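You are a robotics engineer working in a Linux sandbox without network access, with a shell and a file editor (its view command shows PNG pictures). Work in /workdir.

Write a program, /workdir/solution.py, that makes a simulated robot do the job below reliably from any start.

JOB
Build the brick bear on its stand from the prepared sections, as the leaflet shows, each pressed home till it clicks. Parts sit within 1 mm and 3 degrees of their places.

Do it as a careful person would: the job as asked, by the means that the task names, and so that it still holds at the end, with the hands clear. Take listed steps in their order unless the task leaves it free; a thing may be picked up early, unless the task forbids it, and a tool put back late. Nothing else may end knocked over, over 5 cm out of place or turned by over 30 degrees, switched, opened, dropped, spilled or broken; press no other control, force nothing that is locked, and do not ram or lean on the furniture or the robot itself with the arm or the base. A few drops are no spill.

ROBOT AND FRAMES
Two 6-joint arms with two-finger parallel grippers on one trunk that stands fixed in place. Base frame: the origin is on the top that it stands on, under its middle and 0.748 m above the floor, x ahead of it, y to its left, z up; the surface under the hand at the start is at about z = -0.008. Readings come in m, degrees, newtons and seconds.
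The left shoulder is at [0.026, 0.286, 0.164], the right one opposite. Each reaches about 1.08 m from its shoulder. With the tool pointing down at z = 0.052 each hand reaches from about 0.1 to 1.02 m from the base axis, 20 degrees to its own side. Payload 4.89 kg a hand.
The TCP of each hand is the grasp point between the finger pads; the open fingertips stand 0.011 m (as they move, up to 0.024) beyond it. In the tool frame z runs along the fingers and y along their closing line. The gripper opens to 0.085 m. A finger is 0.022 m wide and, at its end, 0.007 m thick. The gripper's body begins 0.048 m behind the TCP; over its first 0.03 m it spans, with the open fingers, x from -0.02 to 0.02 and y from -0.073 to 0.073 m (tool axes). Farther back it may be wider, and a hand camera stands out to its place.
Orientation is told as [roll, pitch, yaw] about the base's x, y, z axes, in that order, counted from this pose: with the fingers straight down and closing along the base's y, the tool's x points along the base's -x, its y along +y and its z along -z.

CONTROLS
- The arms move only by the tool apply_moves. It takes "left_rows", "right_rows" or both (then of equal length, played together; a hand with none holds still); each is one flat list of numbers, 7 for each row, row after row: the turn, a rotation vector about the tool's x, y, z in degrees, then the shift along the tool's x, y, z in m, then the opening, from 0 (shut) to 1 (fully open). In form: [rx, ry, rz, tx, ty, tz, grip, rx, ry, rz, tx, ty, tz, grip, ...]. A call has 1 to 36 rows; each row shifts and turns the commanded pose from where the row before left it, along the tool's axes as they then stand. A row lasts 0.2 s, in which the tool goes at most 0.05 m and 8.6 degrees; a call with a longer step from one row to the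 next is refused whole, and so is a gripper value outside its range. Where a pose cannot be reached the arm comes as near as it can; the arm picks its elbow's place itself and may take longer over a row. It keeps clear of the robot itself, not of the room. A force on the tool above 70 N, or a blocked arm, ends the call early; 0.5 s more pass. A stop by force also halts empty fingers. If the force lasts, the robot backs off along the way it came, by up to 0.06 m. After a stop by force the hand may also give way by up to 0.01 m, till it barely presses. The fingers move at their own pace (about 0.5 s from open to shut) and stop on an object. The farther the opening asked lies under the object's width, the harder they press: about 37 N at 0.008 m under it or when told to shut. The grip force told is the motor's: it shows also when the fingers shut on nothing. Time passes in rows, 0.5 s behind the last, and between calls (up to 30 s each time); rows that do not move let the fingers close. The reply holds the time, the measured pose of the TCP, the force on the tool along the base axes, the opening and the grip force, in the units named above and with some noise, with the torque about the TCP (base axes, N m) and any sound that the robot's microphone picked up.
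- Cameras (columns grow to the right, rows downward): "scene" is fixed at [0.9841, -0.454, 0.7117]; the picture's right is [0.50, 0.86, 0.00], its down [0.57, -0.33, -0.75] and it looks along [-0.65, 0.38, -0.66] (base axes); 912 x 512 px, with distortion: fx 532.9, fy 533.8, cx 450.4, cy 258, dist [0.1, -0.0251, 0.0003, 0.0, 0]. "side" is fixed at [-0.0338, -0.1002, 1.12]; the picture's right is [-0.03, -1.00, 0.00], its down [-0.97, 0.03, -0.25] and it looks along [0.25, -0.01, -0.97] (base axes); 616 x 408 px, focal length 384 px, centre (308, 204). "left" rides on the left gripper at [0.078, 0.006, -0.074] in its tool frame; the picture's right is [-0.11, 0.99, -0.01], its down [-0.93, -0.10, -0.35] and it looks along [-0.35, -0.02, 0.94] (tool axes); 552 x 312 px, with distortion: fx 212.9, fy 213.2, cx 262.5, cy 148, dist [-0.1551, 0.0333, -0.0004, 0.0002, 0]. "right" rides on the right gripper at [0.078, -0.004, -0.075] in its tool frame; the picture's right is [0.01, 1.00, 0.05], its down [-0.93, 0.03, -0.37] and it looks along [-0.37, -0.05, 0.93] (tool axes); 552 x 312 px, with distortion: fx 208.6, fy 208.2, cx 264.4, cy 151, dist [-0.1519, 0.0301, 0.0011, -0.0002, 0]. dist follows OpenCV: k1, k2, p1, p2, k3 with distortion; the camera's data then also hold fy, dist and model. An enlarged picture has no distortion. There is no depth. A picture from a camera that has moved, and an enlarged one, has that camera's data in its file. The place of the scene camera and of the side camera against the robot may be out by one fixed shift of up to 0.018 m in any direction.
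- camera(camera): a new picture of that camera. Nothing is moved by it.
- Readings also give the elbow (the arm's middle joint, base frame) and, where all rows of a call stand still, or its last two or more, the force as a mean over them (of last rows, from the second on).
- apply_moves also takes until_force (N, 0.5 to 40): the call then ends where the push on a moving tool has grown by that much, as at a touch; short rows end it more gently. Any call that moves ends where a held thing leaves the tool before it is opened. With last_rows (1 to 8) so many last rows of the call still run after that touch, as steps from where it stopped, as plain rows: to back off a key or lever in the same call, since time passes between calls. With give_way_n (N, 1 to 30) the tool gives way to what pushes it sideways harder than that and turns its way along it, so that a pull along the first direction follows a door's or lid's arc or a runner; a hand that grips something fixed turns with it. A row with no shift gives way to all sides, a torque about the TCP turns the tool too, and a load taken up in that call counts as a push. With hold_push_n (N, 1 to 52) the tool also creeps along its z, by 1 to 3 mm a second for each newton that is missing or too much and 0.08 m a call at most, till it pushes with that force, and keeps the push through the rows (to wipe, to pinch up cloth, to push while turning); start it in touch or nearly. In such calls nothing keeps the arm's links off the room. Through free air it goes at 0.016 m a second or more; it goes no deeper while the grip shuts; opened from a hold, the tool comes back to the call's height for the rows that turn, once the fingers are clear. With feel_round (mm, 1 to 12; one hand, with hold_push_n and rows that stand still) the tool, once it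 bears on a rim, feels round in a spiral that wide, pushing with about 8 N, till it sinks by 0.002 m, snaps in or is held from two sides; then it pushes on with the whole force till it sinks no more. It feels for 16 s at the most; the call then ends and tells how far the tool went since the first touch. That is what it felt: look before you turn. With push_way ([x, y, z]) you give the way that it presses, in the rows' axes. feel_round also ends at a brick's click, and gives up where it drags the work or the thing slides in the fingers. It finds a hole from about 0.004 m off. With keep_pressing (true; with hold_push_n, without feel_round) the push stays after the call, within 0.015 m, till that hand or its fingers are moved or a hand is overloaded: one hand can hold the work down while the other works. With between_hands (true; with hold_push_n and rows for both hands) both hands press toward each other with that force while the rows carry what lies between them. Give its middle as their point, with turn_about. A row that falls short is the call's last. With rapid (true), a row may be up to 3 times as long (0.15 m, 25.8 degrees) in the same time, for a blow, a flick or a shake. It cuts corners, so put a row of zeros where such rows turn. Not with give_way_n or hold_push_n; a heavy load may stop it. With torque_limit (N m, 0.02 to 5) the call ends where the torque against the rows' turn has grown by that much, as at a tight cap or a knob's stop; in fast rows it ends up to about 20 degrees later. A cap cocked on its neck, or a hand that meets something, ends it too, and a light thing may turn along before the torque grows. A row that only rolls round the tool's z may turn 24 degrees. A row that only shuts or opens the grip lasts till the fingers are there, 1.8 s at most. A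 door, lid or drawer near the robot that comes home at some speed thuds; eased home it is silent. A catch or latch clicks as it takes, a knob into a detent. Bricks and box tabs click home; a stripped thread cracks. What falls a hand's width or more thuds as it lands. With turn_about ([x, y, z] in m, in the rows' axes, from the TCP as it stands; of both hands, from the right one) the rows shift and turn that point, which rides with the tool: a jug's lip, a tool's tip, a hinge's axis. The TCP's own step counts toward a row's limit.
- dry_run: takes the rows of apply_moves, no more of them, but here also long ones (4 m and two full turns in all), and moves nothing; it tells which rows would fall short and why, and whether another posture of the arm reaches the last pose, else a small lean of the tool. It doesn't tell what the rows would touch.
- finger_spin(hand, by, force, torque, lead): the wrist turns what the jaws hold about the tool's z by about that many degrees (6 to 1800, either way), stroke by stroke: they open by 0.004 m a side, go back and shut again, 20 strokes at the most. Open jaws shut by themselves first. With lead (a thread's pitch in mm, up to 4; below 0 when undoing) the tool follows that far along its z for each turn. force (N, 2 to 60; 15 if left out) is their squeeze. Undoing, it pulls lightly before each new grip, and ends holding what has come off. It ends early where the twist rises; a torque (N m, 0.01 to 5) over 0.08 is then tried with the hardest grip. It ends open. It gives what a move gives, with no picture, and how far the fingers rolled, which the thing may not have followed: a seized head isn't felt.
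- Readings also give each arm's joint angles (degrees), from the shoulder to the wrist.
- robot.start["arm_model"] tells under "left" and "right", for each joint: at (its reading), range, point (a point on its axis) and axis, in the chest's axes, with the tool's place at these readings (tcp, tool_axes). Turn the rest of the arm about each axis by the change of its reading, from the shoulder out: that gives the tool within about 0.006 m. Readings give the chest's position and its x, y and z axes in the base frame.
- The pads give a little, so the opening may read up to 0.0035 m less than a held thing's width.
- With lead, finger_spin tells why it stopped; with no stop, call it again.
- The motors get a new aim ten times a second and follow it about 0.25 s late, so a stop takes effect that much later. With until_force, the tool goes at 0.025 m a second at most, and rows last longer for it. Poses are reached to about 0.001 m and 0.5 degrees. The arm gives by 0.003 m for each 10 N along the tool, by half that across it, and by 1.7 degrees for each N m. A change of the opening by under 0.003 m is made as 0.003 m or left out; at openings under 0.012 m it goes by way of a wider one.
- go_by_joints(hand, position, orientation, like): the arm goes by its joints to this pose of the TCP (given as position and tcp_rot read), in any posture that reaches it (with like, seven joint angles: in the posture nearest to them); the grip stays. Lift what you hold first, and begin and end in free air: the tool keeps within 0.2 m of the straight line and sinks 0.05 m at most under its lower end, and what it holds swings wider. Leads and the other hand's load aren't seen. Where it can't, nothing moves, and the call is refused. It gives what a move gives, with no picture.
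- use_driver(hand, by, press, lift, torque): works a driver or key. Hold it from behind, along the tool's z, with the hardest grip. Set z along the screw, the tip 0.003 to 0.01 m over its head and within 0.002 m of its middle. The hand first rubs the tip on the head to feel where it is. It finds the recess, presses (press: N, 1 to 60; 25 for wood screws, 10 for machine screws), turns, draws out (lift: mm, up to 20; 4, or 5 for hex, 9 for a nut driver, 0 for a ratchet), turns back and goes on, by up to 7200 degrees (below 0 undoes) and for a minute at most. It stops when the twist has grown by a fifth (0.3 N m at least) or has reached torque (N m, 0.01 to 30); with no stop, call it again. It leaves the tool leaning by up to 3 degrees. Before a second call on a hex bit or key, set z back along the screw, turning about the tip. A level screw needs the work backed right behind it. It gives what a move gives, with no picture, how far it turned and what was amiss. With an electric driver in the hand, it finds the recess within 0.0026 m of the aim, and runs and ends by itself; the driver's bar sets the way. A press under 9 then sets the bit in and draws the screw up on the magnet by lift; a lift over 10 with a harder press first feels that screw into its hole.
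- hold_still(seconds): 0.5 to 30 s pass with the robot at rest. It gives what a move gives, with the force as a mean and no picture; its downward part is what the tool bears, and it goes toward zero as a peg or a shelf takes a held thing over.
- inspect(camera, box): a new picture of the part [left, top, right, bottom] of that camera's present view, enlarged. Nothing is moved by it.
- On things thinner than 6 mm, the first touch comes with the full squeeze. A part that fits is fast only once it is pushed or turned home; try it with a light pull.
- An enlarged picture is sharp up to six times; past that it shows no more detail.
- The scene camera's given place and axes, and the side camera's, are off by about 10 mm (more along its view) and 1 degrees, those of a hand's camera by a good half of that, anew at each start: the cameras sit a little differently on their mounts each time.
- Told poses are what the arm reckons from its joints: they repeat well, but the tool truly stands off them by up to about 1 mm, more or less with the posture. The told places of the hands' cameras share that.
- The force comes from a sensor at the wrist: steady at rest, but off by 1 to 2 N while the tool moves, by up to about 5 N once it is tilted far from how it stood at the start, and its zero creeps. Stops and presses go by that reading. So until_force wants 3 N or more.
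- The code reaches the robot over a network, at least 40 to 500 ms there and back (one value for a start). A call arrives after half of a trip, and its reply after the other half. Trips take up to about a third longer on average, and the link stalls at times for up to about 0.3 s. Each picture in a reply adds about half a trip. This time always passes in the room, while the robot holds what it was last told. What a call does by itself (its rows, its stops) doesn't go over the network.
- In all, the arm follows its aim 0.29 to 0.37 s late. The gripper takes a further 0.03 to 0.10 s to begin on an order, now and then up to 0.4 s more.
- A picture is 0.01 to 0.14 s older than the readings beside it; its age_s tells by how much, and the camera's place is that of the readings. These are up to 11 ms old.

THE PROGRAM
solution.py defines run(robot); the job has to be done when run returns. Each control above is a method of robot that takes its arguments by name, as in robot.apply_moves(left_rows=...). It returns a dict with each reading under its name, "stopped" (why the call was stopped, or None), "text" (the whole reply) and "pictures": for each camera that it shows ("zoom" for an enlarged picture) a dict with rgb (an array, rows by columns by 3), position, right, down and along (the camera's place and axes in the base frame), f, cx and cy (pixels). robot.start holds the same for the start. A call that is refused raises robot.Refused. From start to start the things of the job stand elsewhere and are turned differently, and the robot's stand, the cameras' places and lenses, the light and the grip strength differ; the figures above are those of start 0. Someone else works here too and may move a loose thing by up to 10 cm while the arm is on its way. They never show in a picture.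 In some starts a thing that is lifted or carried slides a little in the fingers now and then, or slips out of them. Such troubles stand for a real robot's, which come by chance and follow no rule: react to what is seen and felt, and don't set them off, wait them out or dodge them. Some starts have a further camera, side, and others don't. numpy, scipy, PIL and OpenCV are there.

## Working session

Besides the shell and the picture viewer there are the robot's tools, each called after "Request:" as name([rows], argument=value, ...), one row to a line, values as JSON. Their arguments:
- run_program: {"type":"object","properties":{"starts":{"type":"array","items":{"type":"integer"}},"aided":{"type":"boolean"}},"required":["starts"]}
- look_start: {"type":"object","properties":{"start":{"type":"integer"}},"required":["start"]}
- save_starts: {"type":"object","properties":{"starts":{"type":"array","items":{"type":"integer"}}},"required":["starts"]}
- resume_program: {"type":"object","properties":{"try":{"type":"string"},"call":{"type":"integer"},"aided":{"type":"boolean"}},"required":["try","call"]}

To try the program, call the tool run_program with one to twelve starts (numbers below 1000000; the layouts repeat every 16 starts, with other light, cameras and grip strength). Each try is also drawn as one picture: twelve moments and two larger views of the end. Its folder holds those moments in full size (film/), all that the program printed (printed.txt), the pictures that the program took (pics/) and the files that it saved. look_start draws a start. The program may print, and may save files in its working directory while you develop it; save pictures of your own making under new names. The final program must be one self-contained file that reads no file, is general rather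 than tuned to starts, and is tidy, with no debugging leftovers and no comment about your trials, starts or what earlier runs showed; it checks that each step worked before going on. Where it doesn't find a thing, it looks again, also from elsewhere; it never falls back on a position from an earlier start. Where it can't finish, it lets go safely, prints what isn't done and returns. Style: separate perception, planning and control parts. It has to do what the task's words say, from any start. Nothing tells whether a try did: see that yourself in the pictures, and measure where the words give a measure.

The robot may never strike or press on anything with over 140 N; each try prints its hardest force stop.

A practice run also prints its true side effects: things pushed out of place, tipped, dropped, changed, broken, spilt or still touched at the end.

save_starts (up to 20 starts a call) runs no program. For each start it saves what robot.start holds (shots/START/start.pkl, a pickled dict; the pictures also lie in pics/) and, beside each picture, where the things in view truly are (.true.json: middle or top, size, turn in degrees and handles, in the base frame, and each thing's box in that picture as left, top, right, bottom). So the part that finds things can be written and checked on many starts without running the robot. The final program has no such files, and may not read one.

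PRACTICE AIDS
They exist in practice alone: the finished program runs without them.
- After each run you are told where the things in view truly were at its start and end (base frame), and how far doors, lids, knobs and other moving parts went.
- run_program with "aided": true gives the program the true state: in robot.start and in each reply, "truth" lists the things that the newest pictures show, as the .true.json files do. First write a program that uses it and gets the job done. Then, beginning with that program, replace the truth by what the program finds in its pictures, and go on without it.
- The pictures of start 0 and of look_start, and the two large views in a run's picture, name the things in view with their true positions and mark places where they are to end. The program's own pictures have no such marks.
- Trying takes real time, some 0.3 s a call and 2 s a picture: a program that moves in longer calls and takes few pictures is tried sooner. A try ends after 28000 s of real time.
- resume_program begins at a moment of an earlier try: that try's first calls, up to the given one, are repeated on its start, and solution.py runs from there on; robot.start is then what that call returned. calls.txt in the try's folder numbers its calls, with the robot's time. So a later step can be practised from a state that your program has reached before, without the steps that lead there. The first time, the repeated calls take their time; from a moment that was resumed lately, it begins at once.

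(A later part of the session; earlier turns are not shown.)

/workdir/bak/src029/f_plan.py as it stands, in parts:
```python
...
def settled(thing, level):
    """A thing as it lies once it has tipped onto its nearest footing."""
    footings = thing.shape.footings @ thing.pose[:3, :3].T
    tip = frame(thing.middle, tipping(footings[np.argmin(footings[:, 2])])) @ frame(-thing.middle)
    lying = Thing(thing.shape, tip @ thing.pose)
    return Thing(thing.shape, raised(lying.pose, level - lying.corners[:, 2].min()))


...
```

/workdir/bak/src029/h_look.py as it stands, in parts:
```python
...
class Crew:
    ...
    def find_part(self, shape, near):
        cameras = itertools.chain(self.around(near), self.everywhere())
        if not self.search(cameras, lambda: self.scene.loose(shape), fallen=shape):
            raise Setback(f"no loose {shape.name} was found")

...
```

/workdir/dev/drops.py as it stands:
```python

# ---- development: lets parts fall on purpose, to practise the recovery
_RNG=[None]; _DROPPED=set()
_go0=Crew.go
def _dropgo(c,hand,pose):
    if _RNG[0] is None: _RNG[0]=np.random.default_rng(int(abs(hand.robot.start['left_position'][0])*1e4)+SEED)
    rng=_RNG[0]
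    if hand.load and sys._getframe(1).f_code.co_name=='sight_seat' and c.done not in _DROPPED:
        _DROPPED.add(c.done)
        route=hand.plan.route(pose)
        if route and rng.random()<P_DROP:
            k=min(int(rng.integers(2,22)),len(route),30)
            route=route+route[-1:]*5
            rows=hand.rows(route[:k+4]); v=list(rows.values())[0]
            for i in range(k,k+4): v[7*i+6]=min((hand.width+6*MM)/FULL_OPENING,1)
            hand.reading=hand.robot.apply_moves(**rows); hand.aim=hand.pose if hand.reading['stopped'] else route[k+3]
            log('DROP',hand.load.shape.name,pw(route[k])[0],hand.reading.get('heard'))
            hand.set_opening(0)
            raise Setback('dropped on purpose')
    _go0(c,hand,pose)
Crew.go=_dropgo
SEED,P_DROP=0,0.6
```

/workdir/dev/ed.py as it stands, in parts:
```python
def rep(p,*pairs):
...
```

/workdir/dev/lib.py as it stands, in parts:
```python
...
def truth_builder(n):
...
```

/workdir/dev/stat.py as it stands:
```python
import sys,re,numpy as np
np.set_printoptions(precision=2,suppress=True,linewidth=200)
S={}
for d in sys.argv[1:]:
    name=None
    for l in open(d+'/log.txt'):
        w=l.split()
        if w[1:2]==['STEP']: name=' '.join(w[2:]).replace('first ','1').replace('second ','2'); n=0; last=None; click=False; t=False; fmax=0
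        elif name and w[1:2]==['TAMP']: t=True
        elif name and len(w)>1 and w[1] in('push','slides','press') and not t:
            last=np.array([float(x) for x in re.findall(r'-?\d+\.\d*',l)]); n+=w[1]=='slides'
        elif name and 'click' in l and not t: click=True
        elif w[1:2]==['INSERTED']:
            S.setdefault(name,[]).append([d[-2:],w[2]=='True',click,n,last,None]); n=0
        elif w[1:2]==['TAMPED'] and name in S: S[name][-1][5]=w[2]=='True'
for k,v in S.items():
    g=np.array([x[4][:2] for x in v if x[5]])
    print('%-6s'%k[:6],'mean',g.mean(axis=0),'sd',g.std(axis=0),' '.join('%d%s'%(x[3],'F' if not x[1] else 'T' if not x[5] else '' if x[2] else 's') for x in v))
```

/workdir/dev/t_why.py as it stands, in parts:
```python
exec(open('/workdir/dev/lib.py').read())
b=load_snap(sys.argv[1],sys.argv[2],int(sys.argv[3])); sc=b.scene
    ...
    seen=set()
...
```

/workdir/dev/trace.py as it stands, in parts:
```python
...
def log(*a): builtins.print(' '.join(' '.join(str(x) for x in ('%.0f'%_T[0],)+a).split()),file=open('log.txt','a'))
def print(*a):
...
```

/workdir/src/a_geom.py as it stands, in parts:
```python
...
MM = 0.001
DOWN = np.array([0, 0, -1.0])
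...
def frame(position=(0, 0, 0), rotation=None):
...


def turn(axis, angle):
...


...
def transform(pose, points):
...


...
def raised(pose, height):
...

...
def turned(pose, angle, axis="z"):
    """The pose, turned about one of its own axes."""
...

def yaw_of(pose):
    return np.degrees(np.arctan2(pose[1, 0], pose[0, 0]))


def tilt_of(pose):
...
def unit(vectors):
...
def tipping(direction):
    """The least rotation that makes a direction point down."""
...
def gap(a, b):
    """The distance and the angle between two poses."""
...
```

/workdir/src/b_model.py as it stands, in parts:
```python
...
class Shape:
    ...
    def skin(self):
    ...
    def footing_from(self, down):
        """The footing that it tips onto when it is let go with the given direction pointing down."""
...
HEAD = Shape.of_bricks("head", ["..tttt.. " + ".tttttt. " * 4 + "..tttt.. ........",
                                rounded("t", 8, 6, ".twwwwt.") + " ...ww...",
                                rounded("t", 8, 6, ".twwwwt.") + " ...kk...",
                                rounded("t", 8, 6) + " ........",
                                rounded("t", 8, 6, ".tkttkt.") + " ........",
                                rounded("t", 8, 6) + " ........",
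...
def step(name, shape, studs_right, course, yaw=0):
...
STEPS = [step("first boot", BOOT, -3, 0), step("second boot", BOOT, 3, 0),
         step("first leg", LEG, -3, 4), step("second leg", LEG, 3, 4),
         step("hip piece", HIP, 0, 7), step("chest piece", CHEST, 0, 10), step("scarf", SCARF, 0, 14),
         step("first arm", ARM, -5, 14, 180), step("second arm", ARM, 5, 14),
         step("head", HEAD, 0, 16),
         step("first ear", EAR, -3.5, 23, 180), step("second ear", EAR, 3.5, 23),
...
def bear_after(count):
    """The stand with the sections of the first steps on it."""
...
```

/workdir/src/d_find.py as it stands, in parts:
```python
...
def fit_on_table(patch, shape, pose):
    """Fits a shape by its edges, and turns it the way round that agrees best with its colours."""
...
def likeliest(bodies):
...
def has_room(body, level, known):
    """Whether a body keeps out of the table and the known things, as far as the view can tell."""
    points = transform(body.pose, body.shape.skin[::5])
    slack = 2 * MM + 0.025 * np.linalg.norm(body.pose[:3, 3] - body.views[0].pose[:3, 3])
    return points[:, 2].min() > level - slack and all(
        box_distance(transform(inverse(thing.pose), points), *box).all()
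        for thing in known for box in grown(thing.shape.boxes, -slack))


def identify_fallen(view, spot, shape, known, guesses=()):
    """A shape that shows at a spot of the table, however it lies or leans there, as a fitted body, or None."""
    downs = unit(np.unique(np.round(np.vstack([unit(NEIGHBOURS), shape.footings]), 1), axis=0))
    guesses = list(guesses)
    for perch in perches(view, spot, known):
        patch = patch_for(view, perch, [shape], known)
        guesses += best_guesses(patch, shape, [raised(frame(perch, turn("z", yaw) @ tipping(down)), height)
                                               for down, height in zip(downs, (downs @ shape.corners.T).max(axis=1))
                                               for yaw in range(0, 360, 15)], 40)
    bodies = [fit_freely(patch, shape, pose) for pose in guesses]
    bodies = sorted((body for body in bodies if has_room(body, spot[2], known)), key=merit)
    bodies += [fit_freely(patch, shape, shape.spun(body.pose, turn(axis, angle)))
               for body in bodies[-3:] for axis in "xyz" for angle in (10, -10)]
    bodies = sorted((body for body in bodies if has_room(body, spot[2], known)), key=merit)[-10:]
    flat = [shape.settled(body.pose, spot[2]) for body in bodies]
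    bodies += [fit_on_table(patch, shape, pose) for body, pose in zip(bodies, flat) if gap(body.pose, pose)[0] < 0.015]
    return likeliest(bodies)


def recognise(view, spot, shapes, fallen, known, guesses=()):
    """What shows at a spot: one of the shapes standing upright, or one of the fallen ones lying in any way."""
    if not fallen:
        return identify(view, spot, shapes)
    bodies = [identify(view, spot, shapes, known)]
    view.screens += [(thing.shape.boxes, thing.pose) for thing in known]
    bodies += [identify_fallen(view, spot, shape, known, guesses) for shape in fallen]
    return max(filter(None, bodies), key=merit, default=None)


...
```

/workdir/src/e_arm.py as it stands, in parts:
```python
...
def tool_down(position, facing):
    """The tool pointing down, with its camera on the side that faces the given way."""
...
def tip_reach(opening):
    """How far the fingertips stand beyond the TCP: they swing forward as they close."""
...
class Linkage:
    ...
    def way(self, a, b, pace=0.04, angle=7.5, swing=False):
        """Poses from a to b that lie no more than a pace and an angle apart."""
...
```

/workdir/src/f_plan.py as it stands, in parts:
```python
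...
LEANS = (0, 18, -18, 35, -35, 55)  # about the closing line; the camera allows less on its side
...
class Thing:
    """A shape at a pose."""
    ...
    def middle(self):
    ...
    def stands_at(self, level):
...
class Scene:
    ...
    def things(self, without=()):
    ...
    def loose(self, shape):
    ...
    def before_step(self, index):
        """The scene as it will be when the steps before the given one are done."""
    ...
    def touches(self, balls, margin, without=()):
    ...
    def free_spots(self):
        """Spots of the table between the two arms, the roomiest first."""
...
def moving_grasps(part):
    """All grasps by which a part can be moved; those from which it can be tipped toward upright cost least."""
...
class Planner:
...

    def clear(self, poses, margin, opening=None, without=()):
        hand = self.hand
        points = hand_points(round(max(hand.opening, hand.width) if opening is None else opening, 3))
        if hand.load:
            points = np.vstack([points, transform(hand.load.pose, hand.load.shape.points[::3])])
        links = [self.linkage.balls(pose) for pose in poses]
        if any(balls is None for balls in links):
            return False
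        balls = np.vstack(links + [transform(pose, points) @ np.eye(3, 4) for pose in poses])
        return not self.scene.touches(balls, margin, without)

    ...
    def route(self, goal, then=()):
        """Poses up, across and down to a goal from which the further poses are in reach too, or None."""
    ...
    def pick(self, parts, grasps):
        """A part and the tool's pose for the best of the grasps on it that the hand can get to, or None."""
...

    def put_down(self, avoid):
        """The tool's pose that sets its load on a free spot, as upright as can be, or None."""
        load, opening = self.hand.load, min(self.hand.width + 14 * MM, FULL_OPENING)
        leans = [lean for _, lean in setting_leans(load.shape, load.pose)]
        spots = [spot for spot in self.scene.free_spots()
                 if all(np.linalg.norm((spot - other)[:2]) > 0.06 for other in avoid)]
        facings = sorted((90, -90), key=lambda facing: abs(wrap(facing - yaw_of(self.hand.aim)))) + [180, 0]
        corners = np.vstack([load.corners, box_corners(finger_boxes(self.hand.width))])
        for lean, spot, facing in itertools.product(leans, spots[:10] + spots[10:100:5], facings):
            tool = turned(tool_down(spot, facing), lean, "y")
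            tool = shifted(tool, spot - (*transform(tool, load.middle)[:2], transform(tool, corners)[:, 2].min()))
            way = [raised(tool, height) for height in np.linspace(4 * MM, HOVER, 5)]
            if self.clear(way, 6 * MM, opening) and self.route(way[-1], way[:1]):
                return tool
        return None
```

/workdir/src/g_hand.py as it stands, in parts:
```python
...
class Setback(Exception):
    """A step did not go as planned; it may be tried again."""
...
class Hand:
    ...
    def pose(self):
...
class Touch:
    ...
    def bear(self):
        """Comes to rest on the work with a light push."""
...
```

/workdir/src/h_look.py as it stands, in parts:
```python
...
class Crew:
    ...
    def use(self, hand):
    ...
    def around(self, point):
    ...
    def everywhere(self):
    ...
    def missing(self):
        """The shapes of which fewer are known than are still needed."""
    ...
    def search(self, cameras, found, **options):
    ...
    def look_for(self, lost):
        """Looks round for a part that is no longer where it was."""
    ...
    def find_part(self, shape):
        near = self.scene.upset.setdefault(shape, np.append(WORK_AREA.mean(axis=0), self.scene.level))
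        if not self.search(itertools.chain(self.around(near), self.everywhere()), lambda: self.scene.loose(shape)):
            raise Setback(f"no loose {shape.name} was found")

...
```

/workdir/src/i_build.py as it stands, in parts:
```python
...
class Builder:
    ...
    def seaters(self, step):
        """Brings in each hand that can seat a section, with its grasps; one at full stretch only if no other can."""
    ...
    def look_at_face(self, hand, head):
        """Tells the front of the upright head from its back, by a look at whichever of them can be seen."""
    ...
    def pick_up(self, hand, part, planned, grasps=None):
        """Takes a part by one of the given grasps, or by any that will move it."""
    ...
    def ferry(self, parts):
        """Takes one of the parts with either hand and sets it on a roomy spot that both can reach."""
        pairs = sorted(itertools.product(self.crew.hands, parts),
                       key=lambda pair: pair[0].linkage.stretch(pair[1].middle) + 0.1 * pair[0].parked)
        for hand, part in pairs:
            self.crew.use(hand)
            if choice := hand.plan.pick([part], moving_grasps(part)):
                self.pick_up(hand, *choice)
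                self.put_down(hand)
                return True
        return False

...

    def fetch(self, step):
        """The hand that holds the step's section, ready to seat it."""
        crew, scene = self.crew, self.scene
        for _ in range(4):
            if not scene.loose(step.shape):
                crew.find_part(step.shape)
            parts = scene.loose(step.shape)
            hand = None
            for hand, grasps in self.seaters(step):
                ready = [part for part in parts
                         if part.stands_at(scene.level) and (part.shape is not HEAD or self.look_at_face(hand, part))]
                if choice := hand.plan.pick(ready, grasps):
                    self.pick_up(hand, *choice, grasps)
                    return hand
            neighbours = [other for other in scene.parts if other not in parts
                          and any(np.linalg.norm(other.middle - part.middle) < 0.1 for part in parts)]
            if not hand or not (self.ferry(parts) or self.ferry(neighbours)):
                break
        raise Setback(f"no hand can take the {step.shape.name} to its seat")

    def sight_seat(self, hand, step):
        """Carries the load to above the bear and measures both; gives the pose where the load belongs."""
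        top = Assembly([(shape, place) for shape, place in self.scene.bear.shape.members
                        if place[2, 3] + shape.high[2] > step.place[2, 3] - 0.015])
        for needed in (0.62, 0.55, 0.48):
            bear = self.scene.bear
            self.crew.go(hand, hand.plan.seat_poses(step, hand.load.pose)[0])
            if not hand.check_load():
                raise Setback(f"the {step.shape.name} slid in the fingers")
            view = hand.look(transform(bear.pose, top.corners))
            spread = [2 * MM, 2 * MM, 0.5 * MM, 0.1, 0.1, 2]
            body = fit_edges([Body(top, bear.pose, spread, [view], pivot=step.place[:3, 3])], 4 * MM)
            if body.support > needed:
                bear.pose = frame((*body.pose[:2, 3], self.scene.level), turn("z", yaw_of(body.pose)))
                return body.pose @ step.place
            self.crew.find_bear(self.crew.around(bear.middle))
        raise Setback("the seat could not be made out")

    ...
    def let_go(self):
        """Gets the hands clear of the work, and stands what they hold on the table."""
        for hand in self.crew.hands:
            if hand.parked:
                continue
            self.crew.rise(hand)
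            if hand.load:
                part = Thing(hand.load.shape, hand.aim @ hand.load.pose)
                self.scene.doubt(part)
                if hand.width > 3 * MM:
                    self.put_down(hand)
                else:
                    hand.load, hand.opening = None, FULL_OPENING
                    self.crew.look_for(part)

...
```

```bash
cd /workdir && python3 - <<'EOF'
exec(open('/workdir/dev/ed.py').read())
rep('a_geom.py','''def yaw_of(pose):
    return np.degrees(np.arctan2(pose[1, 0], pose[0, 0]))
''','''def heading_of(direction):
    return np.degrees(np.arctan2(direction[1], direction[0]))


def yaw_of(pose):
    return heading_of(pose[:, 0])
''')
rep('d_find.py',
('''    bodies = sorted((body for body in bodies if has_room(body, spot[2], known)), key=merit)[-10:]''','def recognise'),
'''    bodies = sorted((body for body in bodies if has_room(body, spot[2], known)), key=merit)[-10:]
    for body in list(bodies):
        flat = shape.settled(body.pose, spot[2])
        distance, angle = gap(body.pose, flat)
        if distance < 0.015:
            bodies.append(fit_on_table(patch, shape, flat))
        if distance < 2.5 * MM and angle < 3:
            bodies.remove(body)
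        body.pose = raised(body.pose, max(spot[2] - transform(body.pose, shape.corners)[:, 2].min(), 0))
    return likeliest(bodies)


''',
'''    return max(filter(None, bodies), key=merit, default=None)''',
'''    return likeliest(body for body in bodies if body and has_room(body, spot[2], known))''',
'''    points = transform(body.pose, body.shape.skin[::5])
''','''    points = transform(body.pose, body.shape.faces.mean(axis=1))
''')
rep('f_plan.py',
'''    def clear(self, poses, margin, opening=None, without=()):''','''    def clear(self, poses, margin, opening=None, without=()):
        """Whether the arm, the hand and its load keep off the scene, leaving out the given things."""''',
'''        if hand.load:
            points''','''        if hand.load and hand.load not in without:
            points''',
'''    def put_down(self, avoid):''','''    def room_to_right(self, tool):
        """Whether the load, set down from a pose, would stand upright or could be taken from its top's side."""
        load = self.hand.load
        part = Thing(load.shape, load.shape.settled(tool @ load.pose, self.scene.level))
        above = tool_down(part.middle + (0, 0, tip_reach(0)), heading_of(part.pose[:, 2]))
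        return part.stands_at(self.scene.level) or self.clear([turned(above, min(LEANS), "y")], 6 * MM, without=[load])

    def put_down(self, avoid):''',
'''        spots = [spot for spot in self.scene.free_spots()
                 if all(np.linalg.norm((spot - other)[:2]) > 0.06 for other in avoid)]
''','''        spots = [spot for spot in self.scene.free_spots()
                 if all(np.linalg.norm((spot - other)[:2]) > 0.06 for other in avoid)]
        spots = spots[:10] + spots[10:100:5]
''',
'''        for lean, spot, facing in itertools.product(leans, spots[:10] + spots[10:100:5], facings):''',
'''        for lean, lenient, spot, facing in itertools.product(leans, (False, True), spots, facings):''',
'''            if self.clear(way, 6 * MM, opening) and self.route(way[-1], way[:1]):
''','''            if ((lenient or self.room_to_right(tool)) and self.clear(way, 6 * MM, opening)
                    and self.route(way[-1], way[:1])):
''')
rep('h_look.py','''lambda: self.scene.loose(shape)):
            raise Setback(f"no loose {shape.name} was found")''','''lambda: shape not in self.missing()):
            raise Setback(f"a loose {shape.name} was not found")''',
'''        if not self.search(itertools.chain(self.around(near), self.everywhere()), ''','''        cameras = itertools.chain(self.around(near), self.everywhere())
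        if not self.search(cameras, ''')
rep('i_build.py',
('''        for hand, part in pairs:''','''                self.pick_up(hand, *choice)
'''),'''        for leeway, (hand, part) in itertools.product((1.2, np.inf), pairs):
            self.crew.use(hand)
            grasps = sorted(moving_grasps(part), key=lambda grasp: grasp.cost)
            if choice := hand.plan.pick([part], [grasp for grasp in grasps if grasp.cost < grasps[0].cost + leeway]):
''',
('''    def fetch(self''','''    def sight_seat'''),'''    def take(self, step, parts):
        """Takes one of the upright parts as it has to be held for a step, and gives the hand, or None."""
        for hand, grasps in self.seaters(step):
            ready = [part for part in parts if part.shape is not HEAD or self.look_at_face(hand, part)]
            if choice := hand.plan.pick(ready, grasps):
                self.pick_up(hand, *choice, grasps)
                return hand
        return None

    def fetch(self, step):
        """The hand that holds the step's section, ready to seat it. What has fallen is first stood up again."""
        crew, scene = self.crew, self.scene
        if step.shape in crew.missing():
            crew.find_part(step.shape)
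        for _ in range(5):
            parts = scene.loose(step.shape)
            fallen = [part for part in parts if not part.stands_at(scene.level)]
            if not fallen and (hand := self.take(step, parts)):
                return hand
            parts = fallen or parts
            neighbours = [other for other in scene.parts if other not in parts
                          and any(np.linalg.norm(other.middle - part.middle) < 0.1 for part in parts)]
            if not (self.ferry(parts) or self.ferry(neighbours)):
                scene.parts.remove(parts[0])
                crew.look_for(parts[0])
                break
        raise Setback(f"no hand can take the {step.shape.name} to its seat")

''')
EOF
cat > dev/t_near.py <<'EOF'
exec(open('/workdir/dev/lib.py').read())
from multiprocessing import Pool
def setup(k):
    rng=np.random.default_rng(k); b=truth_builder(k%16); i=int(rng.integers(13)); sc=b.scene; later=sc.before_step(i+1 if i<12 else i); sh=STEPS[i].shape
    sc.parts=[p for p in later.parts if p.shape is not sh]; sc.bear.shape=bear_after(i); b.crew.done=i
    while True:
        f=DOWN if rng.random()<.5 else sh.footing_from(unit(rng.normal(size=3)))
        xy=rng.uniform(-.13,.13,2); on=abs(xy[0])<.064 and abs(xy[1])<.048
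        p=Thing(sh,sh.settled(frame(transform(sc.bear.pose,(*xy,0)),turn('z',rng.uniform(0,360))@tipping(f))@frame(-sh.middle),sc.level+.0162*on))
        if not sc.touches(np.c_[transform(raised(p.pose,.0006),sh.skin),np.zeros(len(sh.skin))],.0005): break
    sc.parts.append(p); return b,p,xy,on,i
def one(k):
    b,p,xy,on,i=setup(k); G=moving_grasps(p)
    return k,i,p.shape.name,np.round(xy*1000).tolist(),bool(on),round(tilt_of(p.pose)),np.round(p.middle[:2]*1000).tolist(),any(h.plan.pick([p],G) for h in b.crew.hands)
if __name__=='__main__':
    R=Pool(2).map(one,range(160),1)
    for on in(0,1): print('on',on,sum(r[4]==on for r in R),'fail',sum(r[4]==on and not r[-1] for r in R))
    for r in R:
        if not r[-1]: print(*r[:-1])
EOF
time python3 dev/t_near.py
```

```text
on 0 149 fail 2
on 1 11 fail 1
18 11 ear [17.0, 38.0] True 180 [251.0, 198.0]
20 11 ear [-98.0, 6.0] False 0 [496.0, -296.0]
83 9 head [101.0, -24.0] False 0 [97.0, -82.0]
real	1m7.349s
user	2m12.931s
sys	0m0.581s
```

```bash
cd /workdir && cat src/*.py dev/trace.py dev/drops.py > solution.py; grep -a "pop\|crack" runs/032_*/log.txt | cut -c1-120; python3 dev/stat.py runs/032_* 2>&1 | cut -c1-200 | tail -20; cat dev/t_yaw.py | head -30
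```

```text
runs/032_start0/log.txt:1729 ! left None pop [-0.34 -1.2 4.67]
runs/032_start4/log.txt:1785 ! right None pop [ 0.41 -0.48 2.32]
runs/032_start6/log.txt:853 ! left row 17 the arm was blocked (fore pop [ 0. 0.3 -1.8] [422.7, -163.6, 35.5]
1boot  mean [0.01 0.18] sd [0.16 0.37] 0 2 0 2 6 0 1
2boot  mean [-0.18 -0.09] sd [0.32 0.31] 0 0 1 0 9 11 0
1leg   mean [0.19 0.06] sd [0.59 0.29] 2 1 6 2 2 2 5
2leg   mean [0.03 0.08] sd [0.54 0.15] 2 1 5 0 2 0 8
hip pi mean [ 0.09 -0.03] sd [0.28 0.27] 2 2 1 2 1s 3s 2
chest  mean [-0.02  0.01] sd [0.29 0.22] 3 4 3 3 1 2s 3
scarf  mean [ 0.08 -0.03] sd [0.23 0.29] 3 1 2s 5 2 3
1arm   mean [ 0.06 -0.14] sd [0.46 0.45] 0 3 1 3 2 4
2arm   mean [0.09 0.12] sd [0.28 0.41] 3 7 10 3 6 3
head   mean [-0.08 -0.06] sd [0.37 0.18] 6 4 2s 1 2 4
1ear   mean [ 0.14 -0.07] sd [0.33 0.19] 0 0 1 1 0 2
2ear   mean [0.29 0.7 ] sd [0.3  0.44] 4 0 2 0
hat    mean [-0.3   0.83] sd [0.22 0.53] 0 2 12 3
exec(open('/workdir/dev/lib.py').read())
for d in sys.argv[1:]:
    d=os.path.basename(d); S={}
    for i,r in enumerate(load_rec(d)):
        if r['kind']!='hand': continue
        v=rview(r); s=BY[r['shape']]
        b=fit_edges([Body(s,v.tool@r['result'],[0.7*MM,0.7*MM,.3*MM,.1,.2,1],[v],axes=v.tool[:3,:3])],2*MM)
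        h=inverse(v.tool)@b.pose
        if abs(h[2,2])>.999 and b.support>.4: S.setdefault(tuple(np.round(pv(r['error'])[3:],1)),{}).setdefault(s.name[:3],[]).append((yaw_of(h)+45)%90-45)
    for k,v in S.items(): print(d[-7:],' '.join('%s %.2f'%(n,np.mean(x)) for n,x in v.items()))
```

Request:
run_program(starts=[0,5,6,9,3,7,10,11], aided=true)

```text
start 0: the program ran to its end; ended at 1353 s after 812 calls; force stops 0; side effects: none; picture: runs/033_start0/film.png
truly, at the start (base frame, m): weighted stand middle [0.253, -0.107, 0.001], turned -91.0 degrees; brick bear boot middle [0.292, -0.001, 0.005], turned 31.0 degrees; brick bear boot middle [0.141, 0.273, 0.005], turned -129.0 degrees; brick bear leg middle [0.099, -0.002, 0.002], turned -150.0 degrees; brick bear leg middle [0.256, -0.298, 0.002], turned -48.0 degrees; brick bear hip piece middle [0.52, -0.386, 0.002], turned 130.0 degrees; brick bear chest piece middle [0.425, 0.262, 0.005], turned -111.0 degrees; brick bear scarf middle [0.186, -0.328, -0.001], turned -162.0 degrees; brick bear arm middle [0.156, -0.191, 0.011], turned -95.0 degrees; brick bear arm middle [0.412, -0.174, 0.011], turned -149.0 degrees; brick bear head middle [0.406, 0.061, 0.015], turned -105.0 degrees; brick bear ear middle [0.244, 0.053, 0.001], turned 119.0 degrees; brick bear ear middle [0.285, -0.238, 0.001], turned -129.0 degrees; brick bear hat middle [0.072, -0.263, 0.005], turned -34.0 degrees; leaflet middle [0.574, -0.025, 0.118], turned -92.0 degrees
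truly, at the end (base frame, m): weighted stand middle [0.251, -0.109, 0.001], turned -90.0 degrees; brick bear boot middle [0.244, -0.085, 0.021], turned -90.0 degrees; brick bear boot middle [0.243, -0.133, 0.021], turned -90.0 degrees; brick bear leg middle [0.252, -0.085, 0.044], turned 90.0 degrees; brick bear leg middle [0.251, -0.133, 0.044], turned 0.0 degrees; brick bear hip piece middle [0.252, -0.109, 0.063], turned -90.0 degrees; brick bear chest piece middle [0.252, -0.109, 0.085], turned -90.0 degrees; brick bear scarf middle [0.32, 0.179, 0.02], turned -180.0 degrees; brick bear arm middle [0.156, -0.191, 0.011], turned -95.0 degrees; brick bear arm middle [0.412, -0.174, 0.011], turned -149.0 degrees; brick bear head middle [0.406, 0.061, 0.015], turned -105.0 degrees; brick bear ear middle [0.223, 0.127, 0.001], turned 104.0 degrees; brick bear ear middle [0.285, -0.238, 0.001], turned -129.0 degrees; brick bear hat middle [0.072, -0.263, 0.005], turned -34.0 degrees; leaflet middle [0.574, -0.025, 0.118], turned -92.0 degrees
Setback: dropped on purpose.
Setback: the leg slid in the fingers.
Setback: the chest piece slid in the fingers.
Setback: the right arm has no free way.
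Giving up: there were too many setbacks in a row.
Setback: the right arm fell short.
Not done: scarf, first arm, second arm, head, first ear, second ear, hat.

start 5: the program ran to its end; ended at 2172 s after 1289 calls; force stops 0; side effects: none; picture: runs/033_start5/film.png
truly, at the start (base frame, m): weighted stand middle [0.355, 0.076, 0.002], turned -85.0 degrees; brick bear boot middle [0.478, 0.335, 0.007], turned 86.0 degrees; brick bear boot middle [0.361, 0.353, 0.007], turned -1.0 degrees; brick bear leg middle [0.262, 0.289, 0.003], turned 155.0 degrees; brick bear leg middle [0.164, -0.081, 0.003], turned -15.0 degrees; brick bear hip piece middle [0.346, 0.231, 0.003], turned 77.0 degrees; brick bear chest piece middle [0.503, 0.244, 0.007], turned 176.0 degrees; brick bear scarf middle [0.317, -0.179, 0.0], turned 92.0 degrees; brick bear arm middle [0.325, -0.107, 0.012], turned 49.0 degrees; brick bear arm middle [0.252, -0.015, 0.012], turned 141.0 degrees; brick bear head middle [0.177, 0.085, 0.016], turned 81.0 degrees; brick bear ear middle [0.212, 0.246, 0.003], turned 139.0 degrees; brick bear ear middle [0.402, -0.166, 0.003], turned -164.0 degrees; brick bear hat middle [0.343, -0.25, 0.006], turned -121.0 degrees; leaflet middle [0.625, -0.023, 0.13], turned -93.0 degrees
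truly, at the end (base frame, m): weighted stand middle [0.355, 0.076, 0.002], turned -85.0 degrees; brick bear boot middle [0.345, 0.099, 0.023], turned -85.0 degrees; brick bear boot middle [0.349, 0.051, 0.023], turned -85.0 degrees; brick bear leg middle [0.357, 0.052, 0.045], turned -175.0 degrees; brick bear leg middle [0.353, 0.1, 0.045], turned -175.0 degrees; brick bear hip piece middle [0.355, 0.076, 0.064], turned -85.0 degrees; brick bear chest piece middle [0.355, 0.076, 0.087], turned -85.0 degrees; brick bear scarf middle [0.351, 0.075, 0.106], turned -85.0 degrees; brick bear arm middle [0.351, 0.115, 0.118], turned 95.0 degrees; brick bear arm middle [0.358, 0.034, 0.118], turned -85.0 degrees; brick bear head middle [0.351, 0.075, 0.135], turned -85.0 degrees; brick bear ear middle [0.357, 0.048, 0.166], turned 95.0 degrees; brick bear ear middle [0.352, 0.103, 0.166], turned -85.0 degrees; brick bear hat middle [0.355, 0.075, 0.169], turned 95.0 degrees
Setback: the fingers did not close well on the boot.
Setback: the boot is not where it was.
Setback: dropped on purpose.
Setback: the left arm was stopped: stopped in row 11 (left hand): the held thing left the 
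Setback: the hip piece slid in the fingers.
Setback: the arm is not where it was.
Setback: the head slid in the fingers.
Setback: the left arm was stopped: stopped in row 6 (left hand): the held thing left the t
Setback: the hat slid in the fingers.
The bear is built.

start 6: the program ran to its end; ended at 2254 s after 1406 calls; force stops 0; side effects: none; picture: runs/033_start6/film.png
truly, at the start (base frame, m): weighted stand middle [0.335, -0.011, 0.004], turned -178.0 degrees; brick bear boot middle [0.129, 0.255, 0.008], turned -109.0 degrees; brick bear boot middle [0.48, -0.154, 0.008], turned 175.0 degrees; brick bear leg middle [0.192, -0.331, 0.005], turned -175.0 degrees; brick bear leg middle [0.393, -0.165, 0.005], turned 178.0 degrees; brick bear hip piece middle [0.411, -0.339, 0.005], turned -34.0 degrees; brick bear chest piece middle [0.492, 0.078, 0.008], turned 165.0 degrees; brick bear scarf middle [0.482, -0.011, 0.002], turned 158.0 degrees; brick bear arm middle [0.319, 0.109, 0.014], turned 124.0 degrees; brick bear arm middle [0.189, 0.19, 0.014], turned -92.0 degrees; brick bear head middle [0.399, 0.218, 0.018], turned -178.0 degrees; brick bear ear middle [0.434, 0.404, 0.004], turned -77.0 degrees; brick bear ear middle [0.277, 0.068, 0.004], turned -154.0 degrees; brick bear hat middle [0.39, 0.324, 0.008], turned 31.0 degrees; leaflet middle [0.648, 0.097, 0.126], turned -90.0 degrees
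truly, at the end (base frame, m): weighted stand middle [0.335, -0.01, 0.004], turned -178.0 degrees; brick bear boot middle [0.311, -0.003, 0.025], turned -178.0 degrees; brick bear boot middle [0.359, -0.002, 0.024], turned -178.0 degrees; brick bear leg middle [0.311, -0.011, 0.047], turned -88.0 degrees; brick bear leg middle [0.359, -0.01, 0.047], turned -178.0 degrees; brick bear hip piece middle [0.335, -0.01, 0.066], turned -178.0 degrees; brick bear chest piece middle [0.335, -0.011, 0.088], turned -178.0 degrees; brick bear scarf middle [0.335, -0.007, 0.108], turned -178.0 degrees; brick bear arm middle [0.375, -0.009, 0.12], turned 2.0 degrees; brick bear arm middle [0.295, -0.012, 0.12], turned -178.0 degrees; brick bear head middle [0.335, -0.007, 0.137], turned -178.0 degrees; brick bear ear middle [0.363, -0.01, 0.168], turned 2.0 degrees; brick bear ear middle [0.307, -0.012, 0.168], turned 2.0 degrees; brick bear hat middle [0.335, -0.011, 0.171], turned 2.0 degrees
Setback: dropped on purpose.
Setback: the boot lies otherwise than was planned for.
Setback: the chest piece lies otherwise than was planned for.
Setback: the ear slid in the fingers.
The bear is built.

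start 9: the program ran to its end; ended at 2349 s after 1267 calls; force stops 0; side effects: none; picture: runs/033_start9/film.png
truly, at the start (base frame, m): weighted stand middle [0.163, 0.121, 0.003], turned 76.0 degrees; brick bear boot middle [0.208, -0.027, 0.008], turned 53.0 degrees; brick bear boot middle [0.332, 0.277, 0.008], turned 4.0 degrees; brick bear leg middle [0.366, 0.151, 0.004], turned 10.0 degrees; brick bear leg middle [0.414, -0.044, 0.004], turned 23.0 degrees; brick bear hip piece middle [0.423, 0.362, 0.004], turned 74.0 degrees; brick bear chest piece middle [0.442, 0.076, 0.008], turned -92.0 degrees; brick bear scarf middle [0.215, -0.202, 0.001], turned 106.0 degrees; brick bear arm middle [0.38, 0.292, 0.013], turned -119.0 degrees; brick bear arm middle [0.152, 0.29, 0.013], turned -92.0 degrees; brick bear head middle [0.298, 0.058, 0.017], turned 173.0 degrees; brick bear ear middle [0.297, 0.141, 0.004], turned -95.0 degrees; brick bear ear middle [0.321, -0.247, 0.004], turned -86.0 degrees; brick bear hat middle [0.213, 0.34, 0.007], turned -161.0 degrees; leaflet middle [0.66, 0.03, 0.13], turned -94.0 degrees
truly, at the end (base frame, m): weighted stand middle [0.163, 0.12, 0.003], turned 76.0 degrees; brick bear boot middle [0.165, 0.095, 0.024], turned 76.0 degrees; brick bear boot middle [0.177, 0.142, 0.024], turned 76.0 degrees; brick bear leg middle [0.169, 0.144, 0.046], turned -14.0 degrees; brick bear leg middle [0.157, 0.097, 0.046], turned 76.0 degrees; brick bear hip piece middle [0.163, 0.12, 0.065], turned 76.0 degrees; brick bear chest piece middle [0.163, 0.12, 0.088], turned 76.0 degrees; brick bear scarf middle [0.167, 0.119, 0.107], turned 76.0 degrees; brick bear arm middle [0.153, 0.082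, 0.119], turned -104.0 degrees; brick bear arm middle [0.172, 0.159, 0.119], turned 76.0 degrees; brick bear head middle [0.167, 0.119, 0.136], turned 76.0 degrees; brick bear ear middle [0.156, 0.093, 0.167], turned -104.0 degrees; brick bear ear middle [0.169, 0.148, 0.167], turned 76.0 degrees; brick bear hat middle [0.163, 0.12, 0.17], turned 76.0 degrees
Setback: dropped on purpose.
Setback: the boot lies otherwise than was planned for.
Setback: the hip piece lies otherwise than was planned for.
The bear is built.

start 3: the program ran to its end; ended at 1627 s after 999 calls; force stops 0; side effects: none; picture: runs/033_start3/film.png
truly, at the start (base frame, m): weighted stand middle [0.191, -0.125, 0.0], turned 169.0 degrees; brick bear boot middle [0.172, -0.21, 0.004], turned 83.0 degrees; brick bear boot middle [0.392, -0.057, 0.004], turned 53.0 degrees; brick bear leg middle [0.386, -0.204, 0.001], turned 23.0 degrees; brick bear leg middle [0.277, 0.052, 0.001], turned 12.0 degrees; brick bear hip piece middle [0.182, -0.393, 0.001], turned -173.0 degrees; brick bear chest piece middle [0.25, 0.34, 0.004], turned -100.0 degrees; brick bear scarf middle [0.436, 0.284, -0.002], turned 6.0 degrees; brick bear arm middle [0.435, -0.018, 0.01], turned 91.0 degrees; brick bear arm middle [0.369, 0.01, 0.01], turned 7.0 degrees; brick bear head middle [0.468, 0.162, 0.014], turned -71.0 degrees; brick bear ear middle [0.143, -0.3, 0.0], turned -156.0 degrees; brick bear ear middle [0.329, -0.113, 0.0], turned 111.0 degrees; brick bear hat middle [0.214, 0.034, 0.004], turned -64.0 degrees; leaflet middle [0.64, -0.125, 0.119], turned -91.0 degrees
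truly, at the end (base frame, m): weighted stand middle [0.191, -0.125, 0.0], turned 169.0 degrees; brick bear boot middle [0.165, -0.121, 0.023], turned 164.0 degrees; brick bear boot middle [0.211, -0.134, 0.022], turned 164.0 degrees; brick bear leg middle [0.162, -0.131, 0.044], turned 164.0 degrees; brick bear leg middle [0.209, -0.144, 0.044], turned -106.0 degrees; brick bear hip piece middle [0.185, -0.139, 0.063], turned 164.0 degrees; brick bear chest piece middle [0.321, 0.079, 0.004], turned 90.0 degrees; brick bear scarf middle [0.436, 0.284, -0.002], turned 6.0 degrees; brick bear arm middle [0.435, -0.018, 0.01], turned 91.0 degrees; brick bear arm middle [0.369, 0.01, 0.01], turned 7.0 degrees; brick bear head middle [0.468, 0.162, 0.014], turned -71.0 degrees; brick bear ear middle [0.341, 0.239, 0.0], turned -90.0 degrees; brick bear ear middle [0.333, -0.111, 0.0], turned 90.0 degrees; brick bear hat middle [0.214, 0.034, 0.004], turned -64.0 degrees
Setback: dropped on purpose.
Setback: the chest piece slid in the fingers.
Setback: the left arm was stopped: stopped in row 7 (left hand): the held thing left the t
Setback: the stand was not found again.
Giving up: there were too many setbacks in a row.
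Not done: chest piece, scarf, first arm, second arm, head, first ear, second ear, hat.

start 7: the program ran to its end; ended at 556 s after 270 calls; force stops 0; side effects: none; picture: runs/033_start7/film.png
truly, at the start (base frame, m): weighted stand middle [0.318, 0.004, 0.005], turned -103.0 degrees; brick bear boot middle [0.217, 0.172, 0.009], turned 62.0 degrees; brick bear boot middle [0.393, 0.238, 0.009], turned 8.0 degrees; brick bear leg middle [0.338, 0.352, 0.006], turned -145.0 degrees; brick bear leg middle [0.438, -0.152, 0.006], turned -23.0 degrees; brick bear hip piece middle [0.309, -0.29, 0.006], turned -47.0 degrees; brick bear chest piece middle [0.503, 0.141, 0.009], turned -67.0 degrees; brick bear scarf middle [0.251, -0.138, 0.003], turned 43.0 degrees; brick bear arm middle [0.256, 0.449, 0.015], turned -103.0 degrees; brick bear arm middle [0.281, 0.169, 0.015], turned 144.0 degrees; brick bear head middle [0.44, -0.036, 0.019], turned 125.0 degrees; brick bear ear middle [0.429, 0.082, 0.005], turned -3.0 degrees; brick bear ear middle [0.514, -0.276, 0.005], turned 21.0 degrees; brick bear hat middle [0.347, -0.178, 0.009], turned -81.0 degrees; leaflet middle [0.656, -0.01, 0.125], turned -93.0 degrees
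truly, at the end (base frame, m): weighted stand middle [0.318, 0.004, 0.005], turned -103.0 degrees; brick bear boot middle [0.217, 0.172, 0.009], turned 62.0 degrees; brick bear boot middle [0.314, 0.005, 0.025], turned -94.0 degrees; brick bear leg middle [0.338, 0.352, 0.006], turned -145.0 degrees; brick bear leg middle [0.438, -0.152, 0.006], turned -23.0 degrees; brick bear hip piece middle [0.309, -0.29, 0.006], turned -47.0 degrees; brick bear chest piece middle [0.503, 0.141, 0.009], turned -67.0 degrees; brick bear scarf middle [0.251, -0.138, 0.003], turned 43.0 degrees; brick bear arm middle [0.421, -0.24, 0.015], turned 180.0 degrees; brick bear arm middle [0.281, 0.169, 0.015], turned 144.0 degrees; brick bear head middle [0.44, -0.036, 0.019], turned 125.0 degrees; brick bear ear middle [0.429, 0.082, 0.005], turned -3.0 degrees; brick bear ear middle [0.514, -0.276, 0.005], turned 21.0 degrees; brick bear hat middle [0.347, -0.178, 0.009], turned -81.0 degrees
Setback: dropped on purpose.
Setback: the left arm was stopped: stopped in row 2 (left hand): the held thing left the t
Setback: no hand can take the boot to its seat.
Giving up: there were too many setbacks in a row.
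Not done: first boot, second boot, first leg, second leg, hip piece, chest piece, scarf, f

start 10: the program ran to its end; ended at 2112 s after 1230 calls; force stops 1, the hardest at 70 N; side effects: none; picture: runs/033_start10/film.png
truly, at the start (base frame, m): weighted stand middle [0.35, 0.216, 0.004], turned -159.0 degrees; brick bear boot middle [0.411, 0.041, 0.008], turned 174.0 degrees; brick bear boot middle [0.25, 0.463, 0.008], turned -176.0 degrees; brick bear leg middle [0.327, -0.004, 0.005], turned 0.0 degrees; brick bear leg middle [0.244, 0.166, 0.005], turned 169.0 degrees; brick bear hip piece middle [0.201, 0.038, 0.005], turned -77.0 degrees; brick bear chest piece middle [0.395, -0.084, 0.008], turned -93.0 degrees; brick bear scarf middle [0.437, -0.197, 0.002], turned -172.0 degrees; brick bear arm middle [0.323, 0.357, 0.014], turned 161.0 degrees; brick bear arm middle [0.277, 0.057, 0.014], turned -144.0 degrees; brick bear head middle [0.074, 0.154, 0.018], turned -37.0 degrees; brick bear ear middle [0.317, 0.111, 0.004], turned 90.0 degrees; brick bear ear middle [0.345, -0.278, 0.004], turned -124.0 degrees; brick bear hat middle [0.465, 0.151, 0.008], turned -174.0 degrees; leaflet middle [0.632, 0.109, 0.129], turned -96.0 degrees
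truly, at the end (base frame, m): weighted stand middle [0.349, 0.216, 0.004], turned -160.0 degrees; brick bear boot middle [0.369, 0.232, 0.024], turned -160.0 degrees; brick bear boot middle [0.324, 0.216, 0.024], turned -160.0 degrees; brick bear leg middle [0.372, 0.225, 0.047], turned 110.0 degrees; brick bear leg middle [0.327, 0.208, 0.047], turned -160.0 degrees; brick bear hip piece middle [0.349, 0.216, 0.066], turned -160.0 degrees; brick bear chest piece middle [0.349, 0.216, 0.088], turned -160.0 degrees; brick bear scarf middle [0.348, 0.22, 0.108], turned -160.0 degrees; brick bear arm middle [0.312, 0.203, 0.12], turned -160.0 degrees; brick bear arm middle [0.387, 0.23, 0.12], turned 20.0 degrees; brick bear head middle [0.348, 0.22, 0.136], turned -160.0 degrees; brick bear ear middle [0.376, 0.226, 0.168], turned 20.0 degrees; brick bear ear middle [0.323, 0.207, 0.168], turned -160.0 degrees; brick bear hat middle [0.349, 0.216, 0.171], turned -160.0 degrees
Setback: dropped on purpose.
Setback: the left arm was stopped: stopped in row 5 (left hand): the held thing left the t
Setback: the boot lies otherwise than was planned for.
Setback: the left arm was stopped: stopped in row 8 (left hand): the held thing left the t
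Setback: the right arm was stopped: stopped in row 13 (right hand): the held thing left th
Setback: the chest piece slid in the fingers.
Setback: the scarf slid in the fingers.
Setback: the right arm was stopped: stopped in row 4 (right hand): the held thing left the
The bear is built.

start 11: the program ran to its end; ended at 2017 s after 1212 calls; force stops 0; side effects: none; picture: runs/033_start11/film.png
truly, at the start (base frame, m): weighted stand middle [0.123, 0.241, 0.005], turned 162.0 degrees; brick bear boot middle [0.331, 0.077, 0.01], turned 33.0 degrees; brick bear boot middle [0.394, -0.325, 0.01], turned 31.0 degrees; brick bear leg middle [0.231, -0.011, 0.007], turned -119.0 degrees; brick bear leg middle [0.383, -0.2, 0.007], turned 101.0 degrees; brick bear hip piece middle [0.431, -0.042, 0.007], turned 79.0 degrees; brick bear chest piece middle [0.439, 0.232, 0.01], turned 2.0 degrees; brick bear scarf middle [0.3, -0.104, 0.004], turned 56.0 degrees; brick bear arm middle [0.307, -0.018, 0.016], turned 158.0 degrees; brick bear arm middle [0.244, 0.38, 0.016], turned -13.0 degrees; brick bear head middle [0.288, 0.176, 0.02], turned -14.0 degrees; brick bear ear middle [0.382, 0.307, 0.006], turned 3.0 degrees; brick bear ear middle [0.13, 0.109, 0.006], turned -163.0 degrees; brick bear hat middle [0.223, -0.132, 0.009], turned -89.0 degrees; leaflet middle [0.618, 0.067, 0.129], turned -86.0 degrees
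truly, at the end (base frame, m): weighted stand middle [0.123, 0.242, 0.005], turned 162.0 degrees; brick bear boot middle [0.103, 0.257, 0.026], turned 162.0 degrees; brick bear boot middle [0.149, 0.242, 0.026], turned 162.0 degrees; brick bear leg middle [0.146, 0.234, 0.049], turned 162.0 degrees; brick bear leg middle [0.101, 0.249, 0.049], turned 72.0 degrees; brick bear hip piece middle [0.124, 0.242, 0.068], turned 162.0 degrees; brick bear chest piece middle [0.124, 0.242, 0.09], turned 162.0 degrees; brick bear scarf middle [0.125, 0.246, 0.109], turned 162.0 degrees; brick bear arm middle [0.086, 0.254, 0.121], turned 162.0 degrees; brick bear arm middle [0.162, 0.229, 0.121], turned -18.0 degrees; brick bear head middle [0.125, 0.246, 0.138], turned 162.0 degrees; brick bear ear middle [0.097, 0.251, 0.169], turned -18.0 degrees; brick bear ear middle [0.15, 0.233, 0.169], turned 162.0 degrees; brick bear hat middle [0.124, 0.242, 0.173], turned 162.0 degrees
Setback: dropped on purpose.
Setback: the arm slid in the fingers.
The bear is built.
```

```bash
cd /workdir; cat > dev/v.sh <<'EOF'
#!/bin/bash
# v.sh run from to
awk -v a=$2 -v b=$3 '$1>=a && $1<=b' runs/$1/log.txt | grep -av "^[0-9]* \(hover\|push\|press\|slides\|find_studs\|spots\|SCAN\|park\)" | sed -E 's/the force on the tool cha/touch/; s/\.[0-9]([],)])/\1/g' | cut -c1-${W:-125} | uniq -f1
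EOF
chmod +x dev/v.sh; grep -a -m1 "no free way" runs/033_start0/log.txt; grep -a -m1 "not found again" runs/033_start3/log.txt;  grep -a -m1 "no hand" runs/033_start7/log.txt; grep -a "blocked\|above\|exceed" runs/033_*/log.txt | cut -c1-150; grep -a " ! " runs/033_start10/log.txt | grep -av "None\|left the t" | cut -c1-120|head; grep -a "force" runs/033_start10/calls.txt | grep -av until_force | head -3 | cut -c1-200
```

```text
1274 ## Setback: the right arm has no free way.
1110 ## Setback: the stand was not found again.
242 ## Setback: no hand can take the boot to its seat.
```

```bash
cd /workdir && dev/v.sh 033_start0 1195 1353 | head -32; echo; dev/v.sh 033_start7 195 245; echo; dev/v.sh 033_start3 880 1030 | head -40
```

```text
1198 PICK right scarf ([361, -137, 4], -133, 180) roll 113 lean 0 0
1211 id 92 [363, -138] 1 1 ('scarf', ([361, -137, 5], -133, 180), '0.91 3.29') true d0 t180
1211 socket 0.78 180
1223 inhand 93 [ 0.17 -0.2 -0.15 -0. -0. -0.06]
1223 putplan (([320, 120, 16], -90), 0, 180)
1234 ! right row 16 touch None [0.6 0.8 1] [320, 119, 16]
1237 PUT right ([320, 123, 4], 179, 180)
1237 PICK right scarf ([320, 123, 4], 179, 180) roll 45 lean 35 0
1241 id 94 [321, 127] 1 1 ('scarf', ([320, 124, 5], 179, 180), '0.80 3.24') true d1 t180
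1241 socket 0.81 180
1253 inhand 95 [ 0.12 -0.22 -0.02 -0.07 -0.01 -0.01]
1253 putplan (([320, 200, 31], -90), 55, 90)
1266 ! right row 17 touch None [-0.9 -0.6 2] [320, 199, 31]
1270 PUT right ([319, 186, 16], -179, 90)
1274 ## Setback: the right arm has no free way.
1276 STEP scarf
1279 ## Setback: the right arm has no free way.
1282 STEP scarf
1285 ## Setback: the right arm has no free way.
1287 STEP scarf
1291 ## Setback: the right arm has no free way.
1293 STEP scarf
1297 ## Setback: the right arm has no free way.
1299 STEP scarf
1303 ## Setback: the right arm has no free way.
1305 STEP scarf
1309 ## Setback: the right arm has no free way.
1311 STEP scarf
1315 ## Setback: the right arm has no free way.
1317 STEP scarf
1321 ## Setback: the right arm has no free way.
1323 STEP scarf

199 DROP boot [303, -20, 55] None
206 ## Setback: dropped on purpose.
207 ! left row 2 the held thing left the t None [-0.5 0.8 0] [302, -20, 75]
207 ## Setback: the left arm was stopped: stopped in row 2 (left hand): the held thing left the tool; the commanded pose is n
211 id 28 [320, -3] 10 1 ('boot', ([322, 5, 11], -93, 0), '0.90 2.60') true d1 t0
211 id 29 [83, -580] 10 0 None
211 STEP first boot
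242 id 31 [322, -5] 10 1 ('boot', ([322, 4, 10], -93, 1), '0.91 2.62') true d2 t0
242 id 32 [68, -580] 10 0 None
242 ## Setback: no hand can take the boot to its seat.

892 TAMPED True 1
892 ## The hip piece is home.
892 STEP chest piece
892 PICK left chest piece ([359, 100, -8], -90, 0) roll -62 lean 0 2
899 id 62 [359, 93] 1 0 ('chest piece', ([359, 100, -9], -90, 0), '0.92 3.06') true d1 t0
908 DROP chest piece [266, 7, 92] None
913 ## Setback: dropped on purpose.
918 id 64 [260, 24] 7 1 ('chest piece', ([283, 41, 15], -158, 90), '0.82 2.20') true d0 t90
918 STEP chest piece
918 PICK left chest piece ([283, 41, 15], -158, 90) roll 164 lean 35 0
932 id 65 [279, 59] 1 1 ('chest piece', ([282, 42, 14], -158, 90), '0.81 2.74') true d1 t90
932 socket 0.08 90
945 inhand 66 [-0.27 0.12 0.04 -0. -0.15 0.09]
945 putplan (([319, 97, 11], -90), 55, 0)
958 ! left row 16 touch None [-0.4 -0.1 -1] [319, 97, 11]
961 PUT left ([319, 80, -8], -179, 0)
961 PICK left chest piece ([319, 80, -8], -179, 0) roll 35 lean 0 2
968 id 67 [327, 80] 1 1 ('chest piece', ([319, 80, -9], -179, 0), '0.90 2.90') true d1 t0
968 socket 0.00 180
983 ! left None pop, pop [1.27 1.95 5.16]
983 inhand 68 [ 9.06 0.51 -9.21 -0.12 -60.24 0.03]
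983 ## Setback: the chest piece slid in the fingers.
987 inhand 69 [-0.01 0.13 -0.02 -0.16 -0.08 -0.09]
987 putplan (([320, 97, 40], 90), 35, 25)
999 ! left row 8 touch None [-0.5 -0.8 0] [321, 97, 47]
1002 PUT left ([320, 79, -8], 90, 0)
1002 STEP chest piece
1002 PICK left chest piece ([320, 79, -8], 90, 0) roll -56 lean 0 2
1006 id 70 [319, 73] 1 1 ('chest piece', ([321, 88, -9], 90, 0), '0.92 3.08') true d1 t0
1006 socket -0.08 180
1020 ! left row 7 the held thing left the t thud [0.2 0. 0] [294, 14, 114]
1020 ## Setback: the left arm was stopped: stopped in row 7 (left hand): the held thing left the tool; the commanded pose is 
1024 id 72 [309, 25] 7 1 ('chest piece', ([312, 44, -6], 96, 2), '0.95 3.11') true d2 t0
1024 socket -0.14 177
1024 STEP chest piece
1024 PICK left chest piece ([312, 44, -6], 96, 2) roll -45 lean 2 0
```

```bash
cd /workdir && grep -a " ! " runs/033_start10/log.txt | grep -av "click\|left the t\|tool cha" | cut -c1-130; dev/v.sh 032_start6 815 870
```

```text
278 ! left None pop [ 0.16 -0.66 4.27]
962 ! left row 4 the force on the tool pas None [-1.01 0.18 41.54] [348.9, 216.2, 100.3]
829 id 55 [341, -198] 1 1 ('leg', ([340, -171, 10], -0, 90), '0.82 3.27') true d1 t90
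829 socket 0.00 90
840 inhand 56 [ 0.02 -0.06 0.01 -0.01 0.21 0.15]
840 putplan (([422, -160, 17], 0), 55, 0)
853 ! left row 17 the arm was blocked (fore pop [ 0. 0.3 -1] [422, -163, 35]
856 PUT left ([440, -163, -5], 90, 0)
856 PICK left leg ([440, -163, -5], 90, 0) roll -44 lean 0 2
862 id 57 [441, -168] 1 1 ('leg', ([442, -161, -5], -10, 0), '0.88 3.32') true d1 t0
862 socket 0.20 180
```

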